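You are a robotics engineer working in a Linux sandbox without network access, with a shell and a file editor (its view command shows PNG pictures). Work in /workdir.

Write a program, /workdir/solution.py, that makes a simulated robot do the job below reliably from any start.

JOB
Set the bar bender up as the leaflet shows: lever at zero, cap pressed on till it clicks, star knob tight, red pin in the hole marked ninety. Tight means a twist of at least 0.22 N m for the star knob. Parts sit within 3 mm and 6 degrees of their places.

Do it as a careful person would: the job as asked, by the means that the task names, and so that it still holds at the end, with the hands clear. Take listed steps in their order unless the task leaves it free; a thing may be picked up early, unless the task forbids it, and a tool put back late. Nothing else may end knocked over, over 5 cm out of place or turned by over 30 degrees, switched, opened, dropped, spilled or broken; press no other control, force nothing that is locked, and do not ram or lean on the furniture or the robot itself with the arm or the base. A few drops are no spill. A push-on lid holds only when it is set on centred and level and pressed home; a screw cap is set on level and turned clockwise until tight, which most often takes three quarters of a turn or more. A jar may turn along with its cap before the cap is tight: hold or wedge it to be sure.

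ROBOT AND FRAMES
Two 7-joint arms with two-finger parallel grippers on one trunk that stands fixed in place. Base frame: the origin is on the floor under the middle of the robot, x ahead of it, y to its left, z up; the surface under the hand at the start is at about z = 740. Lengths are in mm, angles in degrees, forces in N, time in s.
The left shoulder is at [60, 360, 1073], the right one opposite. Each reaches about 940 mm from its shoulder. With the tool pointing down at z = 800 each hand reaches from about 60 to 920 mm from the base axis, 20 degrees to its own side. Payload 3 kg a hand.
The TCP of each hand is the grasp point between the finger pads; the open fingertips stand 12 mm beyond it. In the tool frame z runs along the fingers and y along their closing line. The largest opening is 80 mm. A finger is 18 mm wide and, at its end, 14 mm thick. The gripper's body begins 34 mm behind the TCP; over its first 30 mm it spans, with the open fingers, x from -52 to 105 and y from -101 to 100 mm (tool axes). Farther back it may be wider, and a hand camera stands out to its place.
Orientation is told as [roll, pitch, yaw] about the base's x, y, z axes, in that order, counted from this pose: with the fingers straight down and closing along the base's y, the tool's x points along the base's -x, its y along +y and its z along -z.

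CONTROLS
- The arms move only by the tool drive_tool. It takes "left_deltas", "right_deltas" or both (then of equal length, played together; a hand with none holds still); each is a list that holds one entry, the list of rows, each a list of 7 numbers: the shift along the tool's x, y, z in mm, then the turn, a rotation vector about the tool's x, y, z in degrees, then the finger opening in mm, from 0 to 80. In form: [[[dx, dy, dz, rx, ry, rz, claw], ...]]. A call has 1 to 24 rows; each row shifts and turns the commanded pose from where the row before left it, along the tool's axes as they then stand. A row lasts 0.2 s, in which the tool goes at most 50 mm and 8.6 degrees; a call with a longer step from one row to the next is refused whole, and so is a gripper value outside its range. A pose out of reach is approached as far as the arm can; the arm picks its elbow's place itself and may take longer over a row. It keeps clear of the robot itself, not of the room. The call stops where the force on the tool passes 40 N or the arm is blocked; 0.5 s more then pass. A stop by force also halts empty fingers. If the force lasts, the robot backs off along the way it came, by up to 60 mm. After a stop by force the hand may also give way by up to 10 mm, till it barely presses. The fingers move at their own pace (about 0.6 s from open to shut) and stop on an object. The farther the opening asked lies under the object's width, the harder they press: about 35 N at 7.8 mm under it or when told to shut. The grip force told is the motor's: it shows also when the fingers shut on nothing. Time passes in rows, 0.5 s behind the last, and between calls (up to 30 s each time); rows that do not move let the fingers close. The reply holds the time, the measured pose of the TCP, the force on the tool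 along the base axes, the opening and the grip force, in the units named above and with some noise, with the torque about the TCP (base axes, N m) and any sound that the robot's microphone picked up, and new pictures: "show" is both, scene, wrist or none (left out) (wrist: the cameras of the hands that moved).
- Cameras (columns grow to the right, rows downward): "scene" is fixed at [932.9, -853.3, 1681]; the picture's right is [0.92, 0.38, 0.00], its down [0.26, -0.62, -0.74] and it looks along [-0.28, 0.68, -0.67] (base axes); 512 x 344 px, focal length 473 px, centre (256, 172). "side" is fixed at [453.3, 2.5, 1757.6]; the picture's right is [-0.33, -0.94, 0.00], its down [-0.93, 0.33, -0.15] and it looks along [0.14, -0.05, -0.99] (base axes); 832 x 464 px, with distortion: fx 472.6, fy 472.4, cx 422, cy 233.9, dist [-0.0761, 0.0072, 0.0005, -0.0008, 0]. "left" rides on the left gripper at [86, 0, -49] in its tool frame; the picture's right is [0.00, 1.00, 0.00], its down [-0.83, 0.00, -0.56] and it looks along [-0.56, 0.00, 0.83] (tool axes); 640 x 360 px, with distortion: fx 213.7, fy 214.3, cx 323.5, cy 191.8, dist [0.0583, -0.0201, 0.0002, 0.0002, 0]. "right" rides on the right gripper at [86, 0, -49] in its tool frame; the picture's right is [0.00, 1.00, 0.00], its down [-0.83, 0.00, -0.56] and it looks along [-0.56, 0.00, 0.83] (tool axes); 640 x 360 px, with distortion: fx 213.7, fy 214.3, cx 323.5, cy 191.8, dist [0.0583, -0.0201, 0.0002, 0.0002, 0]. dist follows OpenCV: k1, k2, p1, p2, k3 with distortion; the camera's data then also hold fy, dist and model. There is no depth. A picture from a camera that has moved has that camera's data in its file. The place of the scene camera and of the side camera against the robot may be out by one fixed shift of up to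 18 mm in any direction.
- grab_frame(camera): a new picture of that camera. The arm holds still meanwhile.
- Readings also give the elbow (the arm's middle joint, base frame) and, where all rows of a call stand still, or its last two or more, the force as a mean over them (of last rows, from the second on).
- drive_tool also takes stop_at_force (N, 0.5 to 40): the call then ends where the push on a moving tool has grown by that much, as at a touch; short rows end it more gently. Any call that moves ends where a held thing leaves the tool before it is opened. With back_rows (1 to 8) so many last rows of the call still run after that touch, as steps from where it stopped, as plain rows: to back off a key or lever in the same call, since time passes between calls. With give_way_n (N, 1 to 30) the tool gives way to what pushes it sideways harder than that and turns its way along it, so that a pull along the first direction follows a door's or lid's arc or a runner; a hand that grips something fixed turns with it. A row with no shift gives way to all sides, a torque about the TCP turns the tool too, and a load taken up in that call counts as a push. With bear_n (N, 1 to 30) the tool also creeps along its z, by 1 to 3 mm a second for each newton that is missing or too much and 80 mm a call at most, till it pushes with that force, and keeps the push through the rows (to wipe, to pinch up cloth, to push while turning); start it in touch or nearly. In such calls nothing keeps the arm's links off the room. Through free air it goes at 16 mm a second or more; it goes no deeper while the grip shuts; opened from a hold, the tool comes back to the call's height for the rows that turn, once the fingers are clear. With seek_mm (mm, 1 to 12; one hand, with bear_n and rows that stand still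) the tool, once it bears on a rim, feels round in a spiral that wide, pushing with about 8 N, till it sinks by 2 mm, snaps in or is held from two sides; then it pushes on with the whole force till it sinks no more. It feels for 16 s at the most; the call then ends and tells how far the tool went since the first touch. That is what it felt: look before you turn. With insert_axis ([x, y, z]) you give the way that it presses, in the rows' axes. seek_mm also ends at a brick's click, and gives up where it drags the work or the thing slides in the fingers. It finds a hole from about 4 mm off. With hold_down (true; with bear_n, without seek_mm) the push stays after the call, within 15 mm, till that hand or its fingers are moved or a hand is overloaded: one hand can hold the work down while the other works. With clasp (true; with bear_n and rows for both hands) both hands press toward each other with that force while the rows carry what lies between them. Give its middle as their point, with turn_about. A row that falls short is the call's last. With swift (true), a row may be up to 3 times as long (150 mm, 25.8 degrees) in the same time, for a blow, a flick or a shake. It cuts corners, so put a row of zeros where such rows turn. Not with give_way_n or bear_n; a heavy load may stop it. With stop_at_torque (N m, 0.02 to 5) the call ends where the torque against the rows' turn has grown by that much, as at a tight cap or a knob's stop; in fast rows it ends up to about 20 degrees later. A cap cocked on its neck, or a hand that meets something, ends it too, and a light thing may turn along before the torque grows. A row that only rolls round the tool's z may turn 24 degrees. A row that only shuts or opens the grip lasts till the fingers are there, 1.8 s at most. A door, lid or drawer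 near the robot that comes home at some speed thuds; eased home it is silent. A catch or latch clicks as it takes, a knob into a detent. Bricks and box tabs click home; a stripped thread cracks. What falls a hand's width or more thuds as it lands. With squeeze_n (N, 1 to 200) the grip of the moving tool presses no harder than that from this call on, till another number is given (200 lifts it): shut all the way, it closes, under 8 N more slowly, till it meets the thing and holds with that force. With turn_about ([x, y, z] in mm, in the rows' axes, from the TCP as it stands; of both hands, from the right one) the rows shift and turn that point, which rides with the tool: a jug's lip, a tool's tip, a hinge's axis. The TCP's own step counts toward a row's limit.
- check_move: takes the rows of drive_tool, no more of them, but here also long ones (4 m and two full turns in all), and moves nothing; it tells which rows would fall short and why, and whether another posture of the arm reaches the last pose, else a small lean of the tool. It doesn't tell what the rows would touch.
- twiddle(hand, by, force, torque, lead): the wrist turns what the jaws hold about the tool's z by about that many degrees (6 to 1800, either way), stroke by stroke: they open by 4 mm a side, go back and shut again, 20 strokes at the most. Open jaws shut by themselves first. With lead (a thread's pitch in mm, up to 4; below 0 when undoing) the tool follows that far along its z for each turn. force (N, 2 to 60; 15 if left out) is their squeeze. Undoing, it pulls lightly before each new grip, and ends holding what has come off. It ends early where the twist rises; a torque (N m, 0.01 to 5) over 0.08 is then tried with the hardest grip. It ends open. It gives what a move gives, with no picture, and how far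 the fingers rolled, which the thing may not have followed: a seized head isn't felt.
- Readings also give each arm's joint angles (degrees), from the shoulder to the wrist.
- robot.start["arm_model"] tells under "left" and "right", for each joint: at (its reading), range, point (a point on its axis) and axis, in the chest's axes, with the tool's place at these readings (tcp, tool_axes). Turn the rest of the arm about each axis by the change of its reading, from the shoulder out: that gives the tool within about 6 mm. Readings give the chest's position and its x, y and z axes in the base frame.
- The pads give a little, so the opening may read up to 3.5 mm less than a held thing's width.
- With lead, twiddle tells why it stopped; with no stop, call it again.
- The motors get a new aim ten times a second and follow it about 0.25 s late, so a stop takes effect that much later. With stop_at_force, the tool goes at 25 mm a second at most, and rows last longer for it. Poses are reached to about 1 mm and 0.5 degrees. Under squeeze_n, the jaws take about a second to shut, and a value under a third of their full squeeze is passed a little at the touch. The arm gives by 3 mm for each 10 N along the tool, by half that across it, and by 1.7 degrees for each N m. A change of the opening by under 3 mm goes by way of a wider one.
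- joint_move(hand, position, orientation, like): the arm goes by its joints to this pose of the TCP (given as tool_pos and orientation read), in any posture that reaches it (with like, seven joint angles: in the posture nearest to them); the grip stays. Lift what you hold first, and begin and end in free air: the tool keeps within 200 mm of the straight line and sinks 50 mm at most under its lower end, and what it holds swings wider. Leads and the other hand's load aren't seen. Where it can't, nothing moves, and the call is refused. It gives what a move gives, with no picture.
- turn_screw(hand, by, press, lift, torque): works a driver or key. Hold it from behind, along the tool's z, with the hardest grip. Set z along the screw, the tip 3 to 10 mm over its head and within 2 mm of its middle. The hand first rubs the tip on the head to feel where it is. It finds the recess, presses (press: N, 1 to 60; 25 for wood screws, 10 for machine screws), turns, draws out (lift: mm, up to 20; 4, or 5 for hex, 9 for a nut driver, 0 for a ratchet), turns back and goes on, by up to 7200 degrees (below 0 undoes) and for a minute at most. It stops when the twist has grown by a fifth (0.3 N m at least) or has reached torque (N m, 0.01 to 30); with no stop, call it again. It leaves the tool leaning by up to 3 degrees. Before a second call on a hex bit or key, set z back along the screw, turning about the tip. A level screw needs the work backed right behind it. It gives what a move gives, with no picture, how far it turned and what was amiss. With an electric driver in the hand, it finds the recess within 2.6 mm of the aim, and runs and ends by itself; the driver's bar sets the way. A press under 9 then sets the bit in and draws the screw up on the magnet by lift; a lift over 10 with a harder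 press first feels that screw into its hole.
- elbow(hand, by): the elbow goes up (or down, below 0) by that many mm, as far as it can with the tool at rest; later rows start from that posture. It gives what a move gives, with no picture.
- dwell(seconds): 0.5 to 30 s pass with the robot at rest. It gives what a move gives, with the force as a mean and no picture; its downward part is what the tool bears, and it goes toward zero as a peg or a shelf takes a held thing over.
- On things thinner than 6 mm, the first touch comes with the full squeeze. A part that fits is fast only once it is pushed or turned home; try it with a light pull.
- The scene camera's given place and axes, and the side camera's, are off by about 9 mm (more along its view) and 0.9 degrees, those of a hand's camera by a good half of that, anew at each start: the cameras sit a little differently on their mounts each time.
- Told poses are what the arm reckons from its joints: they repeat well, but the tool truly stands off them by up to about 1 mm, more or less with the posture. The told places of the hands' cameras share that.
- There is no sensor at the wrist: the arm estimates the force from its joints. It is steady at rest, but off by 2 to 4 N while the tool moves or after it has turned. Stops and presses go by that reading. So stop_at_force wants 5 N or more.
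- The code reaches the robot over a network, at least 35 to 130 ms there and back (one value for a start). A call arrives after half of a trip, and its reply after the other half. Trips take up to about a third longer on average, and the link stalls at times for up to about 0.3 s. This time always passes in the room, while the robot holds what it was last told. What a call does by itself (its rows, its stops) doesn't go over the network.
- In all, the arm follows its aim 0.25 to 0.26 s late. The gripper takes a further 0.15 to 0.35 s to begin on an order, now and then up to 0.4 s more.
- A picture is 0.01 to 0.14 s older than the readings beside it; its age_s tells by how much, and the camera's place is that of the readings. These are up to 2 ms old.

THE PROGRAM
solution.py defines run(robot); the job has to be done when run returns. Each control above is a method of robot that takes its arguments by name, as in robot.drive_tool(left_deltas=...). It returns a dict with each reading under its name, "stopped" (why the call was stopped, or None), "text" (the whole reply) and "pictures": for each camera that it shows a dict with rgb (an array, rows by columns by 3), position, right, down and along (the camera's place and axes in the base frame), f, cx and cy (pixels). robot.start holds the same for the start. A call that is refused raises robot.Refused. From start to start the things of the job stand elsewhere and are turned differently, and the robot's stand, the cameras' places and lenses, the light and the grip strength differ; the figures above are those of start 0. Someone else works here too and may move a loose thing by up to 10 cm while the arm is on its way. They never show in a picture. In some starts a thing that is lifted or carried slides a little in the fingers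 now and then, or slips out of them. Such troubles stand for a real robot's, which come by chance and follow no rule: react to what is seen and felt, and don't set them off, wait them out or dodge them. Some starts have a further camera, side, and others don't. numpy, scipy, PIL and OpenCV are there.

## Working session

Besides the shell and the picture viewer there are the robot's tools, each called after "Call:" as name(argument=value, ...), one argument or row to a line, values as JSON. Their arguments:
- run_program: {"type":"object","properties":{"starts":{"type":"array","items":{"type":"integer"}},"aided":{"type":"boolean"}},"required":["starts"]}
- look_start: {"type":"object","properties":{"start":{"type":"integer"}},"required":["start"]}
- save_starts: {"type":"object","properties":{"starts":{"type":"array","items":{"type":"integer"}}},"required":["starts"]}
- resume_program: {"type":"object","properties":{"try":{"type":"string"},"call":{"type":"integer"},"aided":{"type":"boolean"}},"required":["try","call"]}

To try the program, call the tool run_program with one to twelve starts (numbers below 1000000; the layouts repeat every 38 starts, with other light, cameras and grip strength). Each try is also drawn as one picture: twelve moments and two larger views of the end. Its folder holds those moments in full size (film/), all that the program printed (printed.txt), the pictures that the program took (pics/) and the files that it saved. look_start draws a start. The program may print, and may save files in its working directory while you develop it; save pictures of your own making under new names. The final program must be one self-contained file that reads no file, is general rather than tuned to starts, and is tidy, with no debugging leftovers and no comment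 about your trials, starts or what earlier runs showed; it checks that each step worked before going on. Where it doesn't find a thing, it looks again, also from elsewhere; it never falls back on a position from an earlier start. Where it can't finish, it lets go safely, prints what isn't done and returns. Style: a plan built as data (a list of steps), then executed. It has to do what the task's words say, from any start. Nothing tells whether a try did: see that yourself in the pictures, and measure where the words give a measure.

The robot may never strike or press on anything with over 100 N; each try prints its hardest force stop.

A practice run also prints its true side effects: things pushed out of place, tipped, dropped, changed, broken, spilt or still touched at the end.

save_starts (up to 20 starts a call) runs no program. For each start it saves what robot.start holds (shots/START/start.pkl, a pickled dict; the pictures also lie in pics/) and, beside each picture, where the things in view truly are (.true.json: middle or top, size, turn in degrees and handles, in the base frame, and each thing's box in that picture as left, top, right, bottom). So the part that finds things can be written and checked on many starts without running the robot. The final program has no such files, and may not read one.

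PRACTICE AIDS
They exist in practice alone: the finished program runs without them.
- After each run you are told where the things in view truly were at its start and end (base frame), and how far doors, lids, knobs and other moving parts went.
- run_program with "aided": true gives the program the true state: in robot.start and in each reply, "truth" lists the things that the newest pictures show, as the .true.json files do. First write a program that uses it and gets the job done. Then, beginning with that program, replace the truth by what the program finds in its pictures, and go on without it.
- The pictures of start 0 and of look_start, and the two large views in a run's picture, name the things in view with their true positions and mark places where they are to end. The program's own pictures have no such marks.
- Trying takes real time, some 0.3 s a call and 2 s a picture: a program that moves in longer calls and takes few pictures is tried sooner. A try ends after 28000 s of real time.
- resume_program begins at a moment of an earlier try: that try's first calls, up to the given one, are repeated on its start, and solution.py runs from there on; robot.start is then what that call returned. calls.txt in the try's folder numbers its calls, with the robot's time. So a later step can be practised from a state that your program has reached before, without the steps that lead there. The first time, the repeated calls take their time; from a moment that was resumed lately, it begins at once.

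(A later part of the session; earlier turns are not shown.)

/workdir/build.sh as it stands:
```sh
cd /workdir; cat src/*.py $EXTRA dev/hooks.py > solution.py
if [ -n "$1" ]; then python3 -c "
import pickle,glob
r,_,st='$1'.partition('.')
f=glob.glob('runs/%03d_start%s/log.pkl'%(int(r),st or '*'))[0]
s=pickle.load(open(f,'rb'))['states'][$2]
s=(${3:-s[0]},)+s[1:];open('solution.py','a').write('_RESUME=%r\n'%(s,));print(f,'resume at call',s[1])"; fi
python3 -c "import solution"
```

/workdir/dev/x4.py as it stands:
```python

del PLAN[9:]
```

View /workdir/runs/031_start80/film.png

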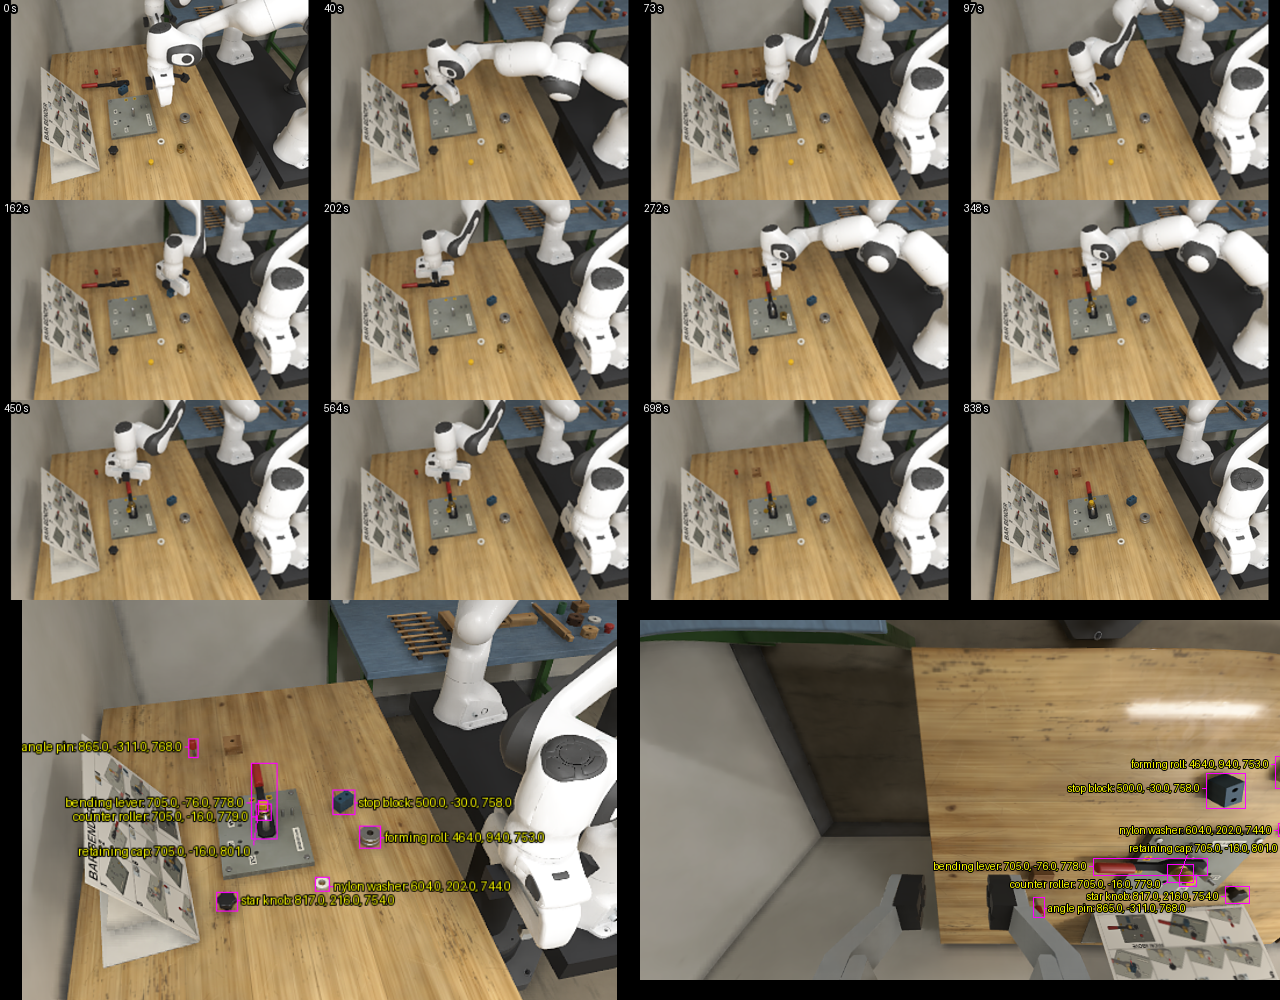

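```bash
cd /workdir && EXTRA=dev/x4.py sh build.sh 30.85 8 7; cat src/40_arm.py
```

```text
runs/030_start85/log.pkl resume at call 222
# ---------------------------------------------------------------- the arms

FINGERS_DOWN = turn(y=180)
FINGERTIP = 12.0
WIDE_OPEN = 80.0
UPPER_ARM, FOREARM, FOLDED = 326.5, 392.5, 235.0
EASY_JOINTS = [-27, -31, 0, 150, 0, 61, -27]
EASY_RANGES = ((-85, 85), (-80, 80), (-75, 75), (10, 170), (-100, 100), (-25, 170))  # of the first six joints


def tool_pose(position, yaw=0.0, lean=0.0):
    """Fingers down, turned by `yaw`; a positive lean tips the hand over to its camera's side."""
    return shift(*position) @ turn(z=yaw) @ turn(y=-lean) @ FINGERS_DOWN


@dataclass
class Posture:
    wrist: np.ndarray
    spare: float  # how much farther out or in the wrist could go
    bend: float   # how much the hand could straighten before the wrist would have to flip over
    roll: float   # of the last joint, from the middle of its range

    @property
    def is_possible(self):
        return self.spare > 4 and self.bend > -5 and abs(self.roll) < 154

    @property
    def strain(self):
        return 2 * (ramp(self.spare, 40, 4) + ramp(self.bend, 10, -5) + ramp(abs(self.roll), 120, 154))


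class Link:
    """Calls the robot and keeps its newest readings and all that it heard."""

    def __init__(self, robot):
        self.robot = robot
        self.readings = dict(robot.start)
        self.sounds = ""

    def call(self, control, **arguments):
        try:
            reply = getattr(self.robot, control)(**arguments)
        except self.robot.Refused as refusal:
            raise Setback(f"{control} was refused: {refusal}") from refusal
        self.readings.update(reply)
        self.sounds += str(reply.get("heard", ""))
        return reply


class Arm:
    """One arm with its gripper and camera. Its poses are the told ones plus the calibrated offset."""

    def __init__(self, link, side):
        self.link, self.side = link, side
        self.outward = 1 if side == "left" else -1
        start = link.robot.start
        chest = pose_of(np.transpose(start["chest axes"]), start["chest position"])
        self.shoulder = apply(chest, start["arm_model"][side]["point"][0])
        self.mount, self.offset = CAMERA_MOUNT, np.zeros(3)
        self.aim, self.claw = self.pose, WIDE_OPEN
        self.hold = None
        self.shunned = []

    def reading(self, name):
        return np.array(self.link.readings[f"{self.side}_{name}"], float)

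    @property
    def pose(self):
        rotation = Rotation.from_euler("xyz", self.reading("orientation"), degrees=True).as_matrix()
        return pose_of(rotation, self.reading("tool_pos") + self.offset) @ FINGERS_DOWN

    @property
    def opening(self):
        return float(self.reading("gripper_width"))

    def still_holds(self):
        return self.opening > 0.6 * self.hold.width

    def posture(self, pose):
        """How the arm would stand for a pose of the tool, with its elbow up."""
        axis, flange = pose[:3, 2], apply(pose, (0, 0, -207))
        wrist = flange + 88 * unit(self.shoulder - flange)
        for _ in range(3):
            x, y, z = wrist - self.shoulder
            span, outward = math.hypot(x, y, z), np.array([x, y, 0]) / math.hypot(x, y)
            fold = math.acos(min(1, (span ** 2 + FOREARM ** 2 - UPPER_ARM ** 2) / (2 * span * FOREARM)))
            slope = math.asin(z / span) - fold - 0.21
            dip = math.atan2(axis[2], axis @ outward)
            forearm = math.cos(max(slope, dip + 0.5)) * outward + math.sin(max(slope, dip + 0.5)) * Z
            ahead = unit(forearm - axis * (forearm @ axis))
            wrist = flange - 88 * ahead
        roll = np.degrees(np.arctan2(-ahead @ pose[:3, 1], -ahead @ pose[:3, 0])) + 45 * self.outward
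        sideways = math.asin(abs(axis[0] * outward[1] - axis[1] * outward[0]))
        span = norm(wrist - self.shoulder)
        return Posture(wrist, min(UPPER_ARM + FOREARM - span, span - FOLDED),
                       math.degrees(slope - dip - 0.8 * sideways), (roll + 180) % 360 - 180)

    def is_twisted(self):
        """Whether the arm has wound itself into a posture far from the one with its elbow up."""
        return not all(low < angle < high for angle, (low, high) in zip(self.reading("joint angles"), EASY_RANGES))

    def go_by_joints(self, position):
        """Goes to a position with the fingers straight down, in an easy posture."""
        self.link.call("joint_move", hand=self.side, position=(position - self.offset).tolist(),
                       orientation=[0.0, 0.0, 0.0], like=EASY_JOINTS)
        self.aim = self.pose

    def shuns(self, pose):
        """Whether a pose much like this one has been found wanting."""
        return any(norm((pose - other)[:2, 3]) < 15 and norm((pose - other)[:3, :3]) < 0.4 for other in self.shunned)

    def can_visit(self, *goals):
        """Asks the robot whether the hand gets to these poses in turn; shuns the first that it would fall short of."""
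        poses = [self.aim]
        for goal in goals:
            poses += self.between(poses[-1], goal, (1 / 3, 2 / 3, 1))
            reply = self.link.call("check_move", **self.rows(poses[1:]))
            if f"row {len(poses) - 1}:" in reply["text"]:
                self.shunned.append(goal)
                return False
        return True

    def between(self, start, goal, shares):
        """Poses on the way from start to goal, turning the way round that the last joint allows."""
        swing = turn(*unit(np.cross(start[:3, 2], goal[:3, 2])) * angle_between(start[:3, 2], goal[:3, 2]))
        spin = yaw_of(inv(start) @ inv(swing) @ goal)
        spin += 360 * round((self.posture(start).roll - self.posture(goal).roll - spin) / 360)
        step = np.r_[goal[:3, 3] - start[:3, 3], rotation_vector(swing)]
        return [nudged(start, step * share) @ turn(z=spin * share) for share in shares]

    def track(self, start, goal, pace, ease=True):
        """The poses, one for each row, that lead to the goal at `pace` mm a row at most."""
        probe = self.between(start, goal, (0, 0.1))
        step = 10 * step_between(*probe)
        rows = max(norm(step[:3]) / pace, norm(step[3:]) / 7.5, 1)
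        shares = np.linspace(0, 1, int(np.ceil(rows * (1.35 if ease else 1))) + 1)[1:]
        if ease:
            shares -= 0.33 * np.sin(2 * np.pi * shares) / (2 * np.pi)
        return self.between(start, goal, shares)

    def rows(self, poses):
        steps = [inv(before) @ after for before, after in zip([self.aim, *poses], poses)]
        rows = [[*step[:3, 3], *rotation_vector(step), self.claw] for step in steps]
        return {f"{self.side}_deltas": [np.round(rows, 4).tolist()]}

    def drive(self, poses, **options):
        """Goes through the poses, a row for each, and returns the last reply."""
        for first in range(0, len(poses), 24):
            stretch = poses[first:first + 24]
            reply = self.link.call("drive_tool", **self.rows(stretch), **options)
            self.aim = stretch[-1]
            miss = step_between(self.aim, self.pose)
            if reply["stopped"] or "bear_n" in options or norm(miss[:3]) > 12 or norm(miss[3:]) > 3:
                self.aim = self.pose
                break
        return reply

    def move(self, *goals, pace=45.0):
        """Moves through free air by way of the goals, and allows for the error left in the moves that follow."""
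        poses = [self.aim]
        for goal in goals:
            if goal is goals[-1] or norm(step_between(poses[-1], goal)) > 0.1:
                poses += self.track(poses[-1], goal, pace)
        reply = self.drive(poses[1:])
        miss = step_between(goals[-1], self.pose)
        if reply["stopped"] or norm(miss[:3]) > 9 or norm(miss[3:]) > 2.5:
            self.aim = self.pose
            if not reply["stopped"]:
                self.shunned.append(goals[-1])
            raise Setback(reply["stopped"] or f"the {self.side} hand fell short by {norm(miss[:3]):.0f} mm")
        self.aim = nudged(self.aim, miss * (1 if norm(miss) > 2 else 0.6))

    def creep(self, goal, force):
        """Goes to the goal, very slowly at both ends, or till it is pushed with this force; tells if it got there."""
        length = max(norm((goal - self.aim)[:3, 3]), 1)
        marks = [0]
        while marks[-1] < length:
            marks.append(marks[-1] + (4 if 3 < marks[-1] < length - 7 else 1))
        poses = self.between(self.aim, goal, np.minimum(marks[1:], length) / length)
        return not self.drive(poses, stop_at_force=force)["stopped"]

    def rise(self, height):
        """Goes straight up, out of any touch, and takes its aim afresh from where it then stands."""
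        self.drive(self.track(self.aim, shift(z=height) @ self.aim, 10))
        self.aim = self.pose

    def pause(self, rows=1, **options):
        return self.drive([self.aim] * rows, **options)

    def set_claw(self, opening, squeeze=200):
        self.claw = min(opening, WIDE_OPEN)
        self.pause(2, squeeze_n=squeeze)

    def unwind(self):
        """Rolls the hand back to the middle of the last joint's range."""
        by = (self.reading("joint angles")[6] + 45) * self.outward
        self.drive([self.aim @ turn(z=angle) for angle in np.linspace(0, by, int(abs(by) / 20) + 2)[1:]])

    def look(self):
        return self.view_of(self.pause(2, show="wrist"))

    def view_of(self, reply):
        return View(reply["pictures"][self.side], self.pose, self.mount, self.opening)
```

Call:
resume_program(
  try="030_start85",
  call=222,
  aided=true,
)

```text
start 85: the program ran to its end; ended at 827 s after 53 calls; force stops 0; side effects: none; picture: runs/032_start85/film.png
truly, at the start (base frame, mm): bending lever middle [606.0, -213.0, 762.0], turned -4.0 degrees; counter roller middle [542.0, 252.0, 753.0], turned 68.0 degrees; forming roll middle [657.0, 304.0, 753.0], turned -98.0 degrees; nylon washer middle [555.0, 382.0, 744.0], turned -93.0 degrees; stop block middle [532.0, -372.0, 758.0], turned 15.0 degrees; angle pin middle [687.0, -305.0, 768.0], turned -5.0 degrees; retaining cap middle [710.0, 194.0, 747.0], turned 15.0 degrees; star knob middle [804.0, 289.0, 754.0], turned 79.0 degrees; pin block middle [755.0, -320.0, 755.0], turned -90.0 degrees
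truly, at the end (base frame, mm): bending lever middle [704.0, -76.0, 778.0], turned -91.0 degrees; counter roller middle [705.0, -17.0, 779.0], turned 48.0 degrees; forming roll middle [657.0, 304.0, 753.0], turned -98.0 degrees; nylon washer middle [555.0, 382.0, 744.0], turned -93.0 degrees; stop block middle [532.0, -372.0, 758.0], turned 15.0 degrees; angle pin middle [687.0, -305.0, 768.0], turned -5.0 degrees; retaining cap middle [705.0, -17.0, 800.0], turned -96.0 degrees; star knob middle [804.0, 289.0, 754.0], turned 79.0 degrees
The bar bender is set up.
real 117 cpu 28 MB 186 setbacks 0
```

```bash
cd /workdir && cut -c1-220 runs/032_start85/trace.txt | head -70; cat dev/x3.py; cat dev/final.py; python3 dev/final.py
```

```text
0s c222 v-1 == step 7 put the cap on the stud
724s c226 v1 cap 0 0.79 0.00
724s c226 v1 cap 90 0.45 0.03
724s c226 v1 find retaining cap 0.71 <725.9 13.8 777.2 yaw -144.8 tilt 89> True E[-0.5 -0.2 0.3 tilt 88/90]
724s c226 v1 on seat retaining cap 0.03 -0.09 [-0.01 0.01 0.93 0 0 0] E[-17.3 -36.3 23.5 tilt 0/90]
736s c229 v3 on seat bending lever 0.80 0.61 [-0.30 0.10 0 0 0 -0.12] E[0.4 -0.3 0.6 yaw -0.2]
736s c229 v3 !! The lever stands 0.1 degrees from zero.
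736s c229 v3 plan left 16.01 <726.7 22.1 799.7 yaw -30.0 lean 0 v> 2 <757.6 30.4 799.7 yaw -30.0 lean 0 v>
752s c237 v3 drag [0.64 0.02 0.75 -0.10 -0.17 0.10] [0.60 1.00 6.00]
756s c238 v3 dragged [0.13 0.64 -3.05 -0.05 -0.09 0.10] [-0.40 0.20 -1.30]
768s c243 v5 cap 0 0.74 0.19
768s c243 v5 cap 90 0.71 0.19
768s c243 v5 find retaining cap 0.74 <747.3 9.4 756.1 yaw 0.0> True E[0.3 0.4 0.5]
768s c243 v5 on seat retaining cap 0.03 -0.10 [0.01 -0.01 0.04 0 0 0] E[-42.5 -25.3 36.6]
775s c246 v7 on seat bending lever 0.80 0.62 [-0.43 0.02 0 0 0 -0.16] E[0.2 -0.3 0.6 yaw -0.2]
775s c246 v7 !! The lever stands 0.2 degrees from zero.
775s c246 v7 plan left 3.90 <747.3 9.4 770.9 yaw 0.0 lean 0 v> 40 <704.4 -16.3 806.9 yaw -0.2 lean -0 v>
782s c252 v8 follow retaining cap 0.66 0.66 [0.07 -0.04 0 0 0 0] E[0.4 0.3 0.5]
786s c255 v9 follow retaining cap 0.67 0.68 [0.22 0.11 0 0 0 0] E[0.6 0.5 0.5]
790s c257 v9 grip 21.10 22 33.0 [0.93 0.26 5.97]
794s c259 v10 hold 0.60 [0.18 0.06 -0.63 0 -0.08 0] 21.10 E[0.5 0.2 0.4] plate [0.17 -0.40 0.03]
798s c262 v10 line [0.06 0.20 -0.17 0 0.12 -0.19]
801s c263 v10 down [0.36 -0.50 0.63 0 0.02 -0.19] [-2.60 0.30 3.40]
805s c266 v11 on seat retaining cap 0.80 0.65 [0.21 -0.16 1.84 0 0 0] E[-0.4 0.5 0.4]
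805s c266 v11 == step 8 press the cap till it clicks
816s c270 v11   * drive_tool {'stop_at_force': 32}  {'heard': 'snap'} [-6.3, 3.7, 14.2] [0.13, 0.18, -0.08] 0.00
816s c270 v11 press [-0.02 -0.86 -2.03 -0.10 -0.17 0.20] [-6.30 3.70 14.20]
820s c273 v12 on seat retaining cap 0.91 0.74 [0.08 -0.05 1.21 0 0 0] E[-0.5 0.6 0.7]
820s c273 v12 !! The cap has clicked.
820s c273 v12 == step 9 take the hands away
827s c275 v12 !! The bar bender is set up.
827s c275 v12 !! real 117 cpu 28 MB 186

_insert=Job.insert;_dropped=set()
def _drop(self,arm,goal):
    thing=arm.hold.thing;rng=np.random.default_rng(int(abs(self.bench.plate[0,3]*1e4))+len(thing.name)+THINGS.index(thing))
    if thing in _dropped or '_RESUME' in globals(): return _insert(self,arm,goal)
    _dropped.add(thing)
    if thing is BENDING_LEVER and rng.random()<.4: return _insert(self,arm,goal)
    poses=[arm.aim]
    for g in route(arm,self.bench.relief(),shift(z=thing.entry+24)@goal@inv(arm.hold.pose)):
        if norm(step_between(poses[-1],g))>.1: poses+=arm.track(poses[-1],g,28)
    left=rng.uniform(5,130);n=max(2,min(i for i,p in enumerate(poses) if norm((p-poses[-1])[:2,3])<left))
    poses=poses[1:n+3]
    if len(poses)>20: arm.drive(poses[:-20]);poses=poses[-20:]
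    if not arm.still_holds(): raise Setback('real slip')
    rows=arm.rows(poses)
    for r in rows[arm.side+'_deltas'][0][-3:]: r[6]=min(80,arm.hold.width+25)
    arm.claw=r[6];self.link.call('drive_tool',**rows);arm.aim=arm.pose
    self.bench.last_seen[thing],arm.hold=np.r_[thing.shape.middle(arm.pose@arm.hold.pose)[:2],self.bench.floor],None
    raise Setback('DROPPED '+thing.name)
Job.insert=_drop
import ast,glob,re,collections
src=''.join(open(f).read() for f in sorted(glob.glob('/workdir/src/*.py')))
drop=set()
for n in ast.walk(ast.parse(src)):
    if isinstance(n,ast.Expr) and isinstance(n.value,ast.Call) and getattr(n.value.func,'id','')=='trace': drop|=set(range(n.lineno,n.end_lineno+1))
out=''.join(l for i,l in enumerate(src.splitlines(True),1) if i not in drop).rstrip()+'\n'
assert 'trace' not in out and 'truth' not in out
T=ast.parse(out);open('/workdir/solution.py','w').write(out)
words=collections.Counter(re.findall(r'[A-Za-z_]\w*',out));names=set()
for n in ast.walk(T):
    if isinstance(n,(ast.FunctionDef,ast.ClassDef)): names.add(n.name)
    if isinstance(n,ast.Name) and isinstance(n.ctx,ast.Store): names.add(n.id)
    if isinstance(n,ast.Attribute) and isinstance(n.ctx,ast.Store): names.add(n.attr)
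    if isinstance(n,ast.alias): names.add(n.asname or n.name)
    if isinstance(n,ast.FunctionDef):
        loads={m.id for m in ast.walk(n) if isinstance(m,ast.Name) and isinstance(m.ctx,ast.Load)}
        for m in ast.walk(n):
            x=m.id if isinstance(m,ast.Name) else m.arg if isinstance(m,ast.arg) else None
            if x and x not in loads and not x.startswith('_') and x!='self': print('unused local',n.name,x)
print('unused',[n for n in names if words[n]<2],'lines',out.count('\n'),'long',[i for i,l in enumerate(out.split('\n'),1) if len(l)>120])
unused local find_fixture score
unused local find_fixture score
unused [] lines 1987 long [501, 1204, 1219]
```

```bash
cd /workdir && cat src/10_geometry.py src/20_things.py
```

```text
"""Sets up the bar bender as its leaflet shows.

The hand cameras are calibrated on the base plate. Every part is found by fitting a 3-D model
to the pictures, measured again in the fingers, lowered into its place and checked there.
Lengths are in mm and angles in degrees; poses are 4 x 4 matrices.
"""
import itertools
import math
from dataclasses import dataclass, replace
from functools import cached_property, lru_cache, partial
from typing import Callable

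import cv2
import numpy as np
from scipy.ndimage import gaussian_filter1d
from scipy.spatial import ConvexHull
from scipy.spatial.transform import Rotation

inv = np.linalg.inv
norm = np.linalg.norm
X, Y, Z = np.eye(3)


class Setback(Exception):
    """A step did not work out."""


# ---------------------------------------------------------------- poses

def unit(v):
    return v / np.maximum(norm(v, axis=-1, keepdims=True), 1e-9)


def pose_of(rotation, position):
    pose = np.eye(4)
    pose[:3, :3], pose[:3, 3] = rotation, position
    return pose


def shift(x=0.0, y=0.0, z=0.0):
    return pose_of(np.eye(3), (x, y, z))


def turn(x=0.0, y=0.0, z=0.0):
    """The pose that turns by this rotation vector."""
    return pose_of(cv2.Rodrigues(np.radians([x, y, z], dtype=float))[0], 0)


def apply(pose, points):
    return np.asarray(points, float) @ pose[:3, :3].T + pose[:3, 3]


def rotation_vector(pose):
    return Rotation.from_matrix(pose[:3, :3]).as_rotvec(degrees=True)


def yaw_of(pose):
    return np.degrees(np.arctan2(pose[1, 0], pose[0, 0]))


def level(pose):
    return shift(*pose[:3, 3]) @ turn(z=yaw_of(pose))


def angle_between(a, b):
    return np.degrees(np.arccos(np.clip(unit(a) @ unit(b), -1, 1)))


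def tilt_of(pose):
    return angle_between(pose[:3, 2], Z)


def nudged(pose, step):
    """The pose shifted by step[:3] and turned in place by step[3:], both in the outer axes."""
    return pose_of(turn(*step[3:])[:3, :3] @ pose[:3, :3], pose[:3, 3] + step[:3])


def step_between(a, b):
    return np.r_[b[:3, 3] - a[:3, 3], rotation_vector(b @ inv(a))]


def spread_out(points, apart, count):
    """The first few of the points that lie this far apart."""
    chosen = []
    for point in points:
        if len(chosen) < count and all(norm(point - other) > apart for other in chosen):
            chosen.append(point)
    return chosen


# ---------------------------------------------------------------- shapes

COLOURS = ("red", "blue", "black", "dark", "white", "grey", "pale", "yellow", "brass", "brown", "shade",
           "odd", "wood")
DULL = ("white", "pale", "black", "shade")  # colours that may not stand out against the plate
MIRRORING = {"pale": "odd", "brass": "odd", "black": "dark"}  # how shiny faces look unless they face up
SIDE_COLOURS = np.array([COLOURS.index(MIRRORING.get(colour, colour)) for colour in COLOURS])


def circle(radius, x=0.0, y=0.0, corners=40):
    angles = np.arange(corners) * 2 * np.pi / corners
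    return np.c_[x + radius * np.cos(angles), y + radius * np.sin(angles)]


def rectangle(length, width, x=0.0, y=0.0):
    return np.array([(1, 1), (-1, 1), (-1, -1), (1, -1)]) * (length / 2, width / 2) + (x, y)


def at_height(outline, z):
    return np.c_[outline, np.full(len(outline), float(z))]


class Solid:
    """An outline drawn up from `low` to `high`, with its lower and upper edges rounded off by `bevels`."""

    def __init__(self, outline, low, high, colour=None, bevels=(0, 0), place=np.eye(4)):
        outline = np.asarray(outline, float)
        inward = unit(outline.mean(0) - outline)
        rings = []
        for z, bevel, way in ((low, bevels[0], -1), (high, bevels[1], 1)):
            for angle in np.radians((0, 30, 60, 90) if bevel else (0,))[::way]:
                rings.append(at_height(outline + inward * bevel * (1 - np.cos(angle)),
                                       z - way * bevel * (1 - np.sin(angle))))
        self.rings, self.axis = apply(place, rings), place[:3, 2]
        self.corners = self.rings.reshape(-1, 3)
        self.planes = np.unique(ConvexHull(self.corners).equations.round(3), axis=0)
        self.middle = self.corners.mean(0)
        self.radius = norm(self.corners - self.middle, axis=1).max()
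        self.colour = colour

    def lines(self):
        """Yields the edges as: start, end, and the normals of the two faces that meet there."""
        ahead = np.roll(self.rings, -1, 1)
        sides = unit(np.cross((ahead - self.rings)[:-1], np.diff(self.rings, axis=0)))
        top = np.broadcast_to(self.axis, sides[:1].shape)
        faces = np.concatenate([-top, sides, top])
        for k, ring in enumerate(self.rings):
            yield from zip(ring, ahead[k], faces[k], faces[k + 1])
        for k, side in enumerate(sides):
            yield from zip(self.rings[k], self.rings[k + 1], np.roll(side, 1, 0), side)

    def surface(self, spacing):
        """Points strewn over the surface, with their normals."""
        ends = [np.broadcast_to(ring.mean(0), ring.shape)[None] for ring in self.rings[[0, -1]]]
        rings = np.concatenate([ends[0], self.rings, ends[1]])
        ahead = np.roll(rings, -1, 1)
        triangles = np.concatenate([np.stack([rings[:-1], ahead[:-1], ahead[1:]], 2),
                                    np.stack([rings[:-1], ahead[1:], rings[1:]], 2)]).reshape(-1, 3, 3)
        normals = np.cross(triangles[:, 1] - triangles[:, 0], triangles[:, 2] - triangles[:, 0])
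        area = np.cumsum(norm(normals, axis=1)) / 2
        chosen = np.searchsorted(area, np.arange(spacing ** 2 / 2, area[-1], spacing ** 2))
        mix = np.random.default_rng(0).dirichlet((1, 1, 1), len(chosen))
        return np.einsum("ij,ijk->ik", mix, triangles[chosen]), unit(normals[chosen])

    def distances(self, points):
        """About how far outside the solid the points are."""
        return (points @ self.planes[:, :3].T + self.planes[:, 3]).max(1)

    def hides(self, points, eye, skin=0.1):
        """Which of the points lie behind or inside this solid, grown by `skin`, seen from the eye."""
        start = points @ self.planes[:, :3].T + self.planes[:, 3] - skin
        slope = (eye - points) @ self.planes[:, :3].T
        crossing = -start / np.where(np.abs(slope) < 1e-9, 1e-9, slope)
        return np.where(slope < 0, crossing, 0).max(1) < np.where(slope >= 0, crossing, 1).min(1)


@dataclass
class Mark:
    """A label or the mouth of a hole on a level face of a shape's first solid, which looks up or down."""
    outline: np.ndarray
    z: float
    colour: str = None
    facing: int = 1

    def lines(self):
        ring = at_height(self.outline, self.z)
        for start, end in zip(ring, np.roll(ring, -1, 0)):
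            yield start, end, self.facing * Z, self.facing * Z

    def covers(self, points):
        low, high = self.outline.min(0) - 1, self.outline.max(0) + 1
        return (np.abs(points[:, 2] - self.z) < 0.5) & ((points[:, :2] > low) & (points[:, :2] < high)).all(1)

    def surface(self, _spacing):
        rim = self.outline[::len(self.outline) // 4]
        return at_height((rim + self.outline.mean(0)) / 2, self.z), np.tile(self.facing * Z, (len(rim), 1))


def bore(radius, height, x=0.0, y=0.0, colour="shade"):
    mouth = circle(radius, x, y, 32)
    return [Mark(mouth, height, colour), Mark(mouth, 0, colour, -1)]


class Shape:
    """Solids and marks, sampled into the edge points and coloured points that a camera may see."""

    def __init__(self, solids, marks=(), spacing=2.5, spin=0):
        self.solids = solids
        self.spin = spin  # how far it may have rolled about its own axis, however it lies
        self.corners = np.vstack([solid.corners for solid in solids])
        self.is_round = all(solid.distances(apply(turn(z=30), solid.corners)).max() < 0.2 for solid in solids)
        shown = [(index, solid) for index, solid in enumerate(solids) if solid.colour]
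        edges, spots = [], []
        for owner, source in shown + [(0, mark) for mark in marks]:
            for start, end, one, other in source.lines():
                count = max(1, round(norm(end - start) / spacing))
                sharp = isinstance(source, Mark) or one @ other < 0.5
                edges += [[*(start + (end - start) * (k + 0.5) / count), *(end - start) / count,
                           *one, *other, sharp, owner] for k in range(count)]
            if source.colour:
                points, normals = source.surface(1.6 * spacing)
                bare = sum((mark.covers(points) for mark in marks if mark is not source), np.zeros(len(points))) == 0
                spots += [[*point, *normal, COLOURS.index(source.colour), owner]
                          for point, normal in zip(points[bare], normals[bare])]
        self.edges, self.spots = np.array(edges), np.array(spots)

    def heights(self, pose):
        """The lowest and the highest z of the shape in this pose."""
        heights = apply(pose, self.corners)[:, 2]
        return heights.min(), heights.max()

    def middle(self, pose):
        return apply(pose, self.corners.mean(0))

    def _unhidden(self, rows, pose, view):
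        eye = apply(inv(pose), view.eye)
        seen = view.shows(apply(pose, rows[:, :3]), self)
        for index, solid in enumerate(self.solids):
            others = rows[:, -1] != index
            seen[others] &= ~solid.hides(rows[others, :3], eye)
        return rows[seen]

    def seen_edges(self, pose, view):
        """Middles and spans, in the shape's own frame, of the bits of edge that the view shows."""
        sight = unit(apply(inv(pose), view.eye) - self.edges[:, :3])
        one, other = ((sight * self.edges[:, k:k + 3]).sum(1) for k in (6, 9))
        outline = (one > 0) != (other > 0)
        crease = (self.edges[:, 12] > 0) & (np.minimum(one, other) > 0.15)
        edges = self._unhidden(self.edges[outline | crease], pose, view)
        return edges[:, :3], edges[:, 3:6]

    def halo(self, pose, view):
        """Points that the view shows just outside the shape's outline."""
        points, _ = self.seen_edges(pose, view)
        points = points[::2] + 4 * unit(points[::2] - self.corners.mean(0))
        eye = apply(inv(pose), view.eye)
        return points[~np.any([solid.hides(2 * points - eye, eye, 2) for solid in self.solids], 0)]

    def seen_spots(self, pose, view):
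        """The points that the view shows, their colours, and which share they are of those facing it."""
        sight = unit(apply(inv(pose), view.eye) - self.spots[:, :3])
        facing = self.spots[(sight * self.spots[:, 3:6]).sum(1) > 0.3]
        spots = self._unhidden(facing, pose, view)
        colours = spots[:, 6].astype(int)
        colours = np.where(spots[:, 3:6] @ pose[2, :3] > 0.9, colours, SIDE_COLOURS[colours])
        return spots[:, :3], colours, len(spots) / max(1, len(facing))


def box(x, y, z, colour=None, place=np.eye(4)):
    """A solid that spans the three ranges."""
    outline = rectangle(abs(x[1] - x[0]), abs(y[1] - y[0]), np.mean(x), np.mean(y))
    return Solid(outline, *z, colour, place=place)


# ---------------------------------------------------------------- the things of the job

TABLE_Z = 740.0
PLATE_THICKNESS = 16.0
HOLE_90 = (66.9, 20.7)

PLATE = Shape(
    [box((-95, 115), (-135, 115), (-PLATE_THICKNESS, 0), "grey"),
     Solid(circle(7.7, corners=16), 0, 44.5), Solid(circle(4, corners=12), 44.5, 58),
     *(Solid(circle(4, x, -43.1, 12), 0, 22) for x in (-46.2, -70.2)),
     *(Solid(circle(7.5, x, y, 8), 0, 5) for x in (-81, 101) for y in (-121, 101))],
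    [*(Mark(rectangle(15.3, 26.2, x, y), 0.4, "white") for x, y in ((89.25, 27.3), (82.35, -43.7), (43.85, 82.4))),
     *(Mark(rectangle(15.3, 16, x, -115.1), 0.4, "yellow") for x in (-22, 22)),
     *(Mark(circle(5.1, x, y, 16), 0, "shade") for x, y in (HOLE_90, (61.8, -32.8), (32.8, 61.9))),
     Mark(rectangle(16.2, 75.4, -70.1, 40.1), 0.4, "white")],
    spacing=5)

LEVER = Shape(
    [Solid([(-22, -12), (-12, -22), (62, -22), (85, -10), (85, 10), (62, 22), (-12, 22), (-22, 12)], 0, 10, "black"),
     box((70, 160), (-10, 10), (0, 10), "black"),
     Solid(circle(12), 151, 235, "red", (2, 4), shift(z=12) @ turn(y=90)),
     Solid(circle(5, 46.5, 0, 20), 10, 45, "pale", (0, 0.8))],
    bore(8.3, 10, colour=None), spacing=4)
ROLLER = Shape([Solid(circle(18, corners=48), 0, 26, "brass", (1, 1))], bore(5.4, 26))
ROLL = Shape([Solid(circle(24.6, corners=56), 0, 26, "pale")], bore(8.3, 26), spacing=3)
WASHER = Shape([Solid(circle(16), 0, 9, "pale")], bore(8.3, 9, colour=None), spacing=2)
CAP_HEIGHT = 14.8
CAP = Shape([Solid(circle(10.8), 0, CAP_HEIGHT, "yellow", (0, 1.2))], [Mark(circle(5.5), 0, facing=-1)], spacing=1.5)
STAR = circle(19.7 - 1.7 * np.cos(6 * np.arange(72) * np.pi / 36), corners=72)
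KNOB = Shape([Solid(STAR, 16, 28, "black", (1.5, 1.5)), Solid(circle(11.8, corners=32), 0, 16, "black")], spin=15)
BLOCK = Shape([box((-14, 14), (-24, 24), (0, 36), "blue")], bore(4.4, 36, 0, 12) + bore(4.4, 36, 0, -12), spacing=3)
PIN = Shape([Solid(circle(10.9), 30, 56, "red", (1, 4.7)), Solid(circle(4.85, corners=20), 0, 30, "pale", (1.5, 0))],
            spacing=2)
HOLDER = Shape([box((-25, 25), (-25, 25), (0, 30), "brown")], bore(5.5, 30)[:1], spacing=4)
LEAFLET_LEAN = turn(y=-63)
LEAFLET = Shape([box((0, 297), (-210, 210), (-0.4, 0), "grey", LEAFLET_LEAN),
                 box((0, 297), (-210, 210), (-8, -1), place=LEAFLET_LEAN)], spacing=12)


@dataclass
class Fixture:
    """A large thing that stays where it is, with the patches of colour that tell it from above."""
    name: str
    shape: Shape
    pattern: list
    yaws: range
    middle: tuple = (0, 0)
    flips: tuple = (0,)


BASE = Fixture("base plate", PLATE,
               [("grey", rectangle(200, 240, 10, -10)), *(("grey", rectangle(20, 230, x, -10)) for x in (-85, 105)),
                *(("grey", rectangle(190, 20, 10, y)) for y in (-125, 105)),
                *(("wood", rectangle(14, 230, x, -10)) for x in (-108, 128)),
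                *(("wood", rectangle(190, 14, 10, y)) for y in (-150, 130))],
               range(-90, 90, 4), (10, -10), (0, 180))
SHEET = Fixture("leaflet", LEAFLET,
                [*(("grey", rectangle(40, 130, 24, y)) for y in (-135, 0, 135)), ("wood", rectangle(14, 410, -10)),
                 *(("wood", rectangle(20, 22, 8, y)) for y in (-232, 232))], range(-45, 46, 3))


@dataclass
class Rest:
    """A way to lie on the table, and a spot of the thing, of this colour and radius, that shows then."""
    attitude: np.ndarray
    cue: tuple
    colour: str
    size: float
    yaws: range = range(1)
    slide: tuple = ()


@dataclass(eq=False)
class Thing:
    """A loose thing. A part of the bender also tells how it is held and where it belongs."""
    name: str
    shape: Shape
    rests: list                 # upright first, then as it may lie after a fall
    pinch: tuple = None         # where the middle of the pads goes
    grips: tuple = ()           # the hand's yaws against the part, each with the width between the pads
    seat: np.ndarray = None     # its pose on its carrier
    carrier: "Thing" = None     # the plate, if none is named
    alike: range = range(1)     # turns that leave it as good as the same
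    entry: float = 0.0          # height over its seat at which the close fit begins
    proud: float = 0.0          # height over its seat at which it rests till it is pressed or screwed home
    seek: float = 4.0           # how widely it may be rubbed round to find the fit
    steady: float = 45.0        # greatest tilt from which it settles upright

    def resting(self, attitude):
        return shift(z=-self.shape.heights(attitude)[0]) @ attitude


UPRIGHT, ON_ITS_SIDE, UPSIDE_DOWN = np.eye(4), turn(y=90), turn(y=180)
ROUND = range(0, 360, 10)
SIXTH_TURN, HALF_TURN, FULL_TURN = range(0, 60, 10), range(0, 180, 15), range(0, 360, 15)
FACING_THE_ROBOT = range(90, 270, 15)


def grips(yaws, width):
    return tuple((yaw, width) for yaw in yaws)


BENDING_LEVER = Thing(
    "bending lever", LEVER,
    [Rest(turn(y=droop) @ turn(x=roll), (193, 0, 13), "red", 12, range(0, 360, 5), tuple(range(-40, 41, 8)))
     for roll, droop in ((0, 0), (90, 3.3), (-90, 3.3), (116, 2.3), (-116, 2.3))],
    (46.5, 0, 33), grips((90, 270), 10), turn(z=-90), entry=44.5, seek=0, steady=60)
LEVER_HANDLE = replace(BENDING_LEVER, pinch=(185, 0, 13), grips=grips((0, 180), 24))
COUNTER_ROLLER = Thing(
    "counter roller", ROLLER,
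    [Rest(UPRIGHT, (0, 0, 26), "shade", 5), Rest(ON_ITS_SIDE, (0, 0, 13), "yellow", 14, FACING_THE_ROBOT)],
    (0, 0, 16), grips(ROUND, 36), shift(46.5, 0, 10), BENDING_LEVER, ROUND, entry=35)
RETAINING_CAP = Thing(
    "retaining cap", CAP,
    [Rest(UPRIGHT, (0, 0, 8), "yellow", 11), Rest(ON_ITS_SIDE, (0, 0, 7.5), "yellow", 10, FULL_TURN)],
    (0, 0, 9), grips(ROUND, 22), shift(46.5, 0, 36), BENDING_LEVER, ROUND, entry=9, proud=1)
FORMING_ROLL = Thing(
    "forming roll", ROLL,
    [Rest(UPRIGHT, (0, 0, 26), "shade", 8),
     *(Rest(ON_ITS_SIDE, (0, 0, 13), colour, 18, FACING_THE_ROBOT) for colour in ("pale", "odd"))],
    (0, 0, 17), grips(ROUND, 50), shift(z=10), alike=ROUND, entry=34.5)
NYLON_WASHER = Thing(
    "nylon washer", WASHER,
    [Rest(UPRIGHT, (0, 0, 7), "white", 16), Rest(ON_ITS_SIDE, (0, 0, 4.5), "white", 10, FACING_THE_ROBOT)],
    (0, 0, 4.5), grips(ROUND, 32), shift(z=36), alike=ROUND, entry=8.5)
STAR_KNOB = Thing(
    "star knob", KNOB,
    [Rest(UPRIGHT, (0, 0, 21), "black", 16, SIXTH_TURN), Rest(UPSIDE_DOWN, (0, 0, 16), "black", 16, SIXTH_TURN),
     *(Rest(turn(y=tilt) @ turn(z=spin), (0, 0, 17), "black", 16, FULL_TURN)
       for tilt in (65, 90) for spin in (15, 45))],
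    (0, 0, 22), grips(ROUND, 39), shift(z=45), alike=ROUND, entry=13, proud=7.3, steady=28)
STOP_BLOCK = Thing(
    "stop block", BLOCK,
    [Rest(UPRIGHT, (0, 0, 20), "blue", 16, HALF_TURN), Rest(ON_ITS_SIDE, (0, 0, 18), "blue", 16, FACING_THE_ROBOT),
     Rest(ON_ITS_SIDE @ turn(z=90), (0, 0, 18), "blue", 16, FACING_THE_ROBOT)],
    (0, 0, 26), grips((90, 270), 28) + grips((0, 180), 48), shift(-58.2, -43.1) @ turn(z=90),
    alike=range(0, 360, 180), entry=22, steady=30)
ANGLE_PIN = Thing(
    "angle pin", PIN,
    [Rest(UPRIGHT, (0, 0, 43), "red", 11), Rest(UPSIDE_DOWN, (0, 0, 43), "red", 11),
     *(Rest(turn(y=tilt), (0, 0, 43), "red", 11, FULL_TURN) for tilt in (79, 90))],
    (0, 0, 44), grips(ROUND, 22), shift(*HOLE_90, -PLATE_THICKNESS), alike=ROUND, entry=16, steady=4)
PIN_BLOCK = Thing("pin block", HOLDER, [Rest(UPRIGHT, (0, 0, 30), "shade", 5, range(0, 90, 10))])
THINGS = (BENDING_LEVER, STOP_BLOCK, PIN_BLOCK, FORMING_ROLL, COUNTER_ROLLER, STAR_KNOB, NYLON_WASHER,
          RETAINING_CAP, ANGLE_PIN)
```

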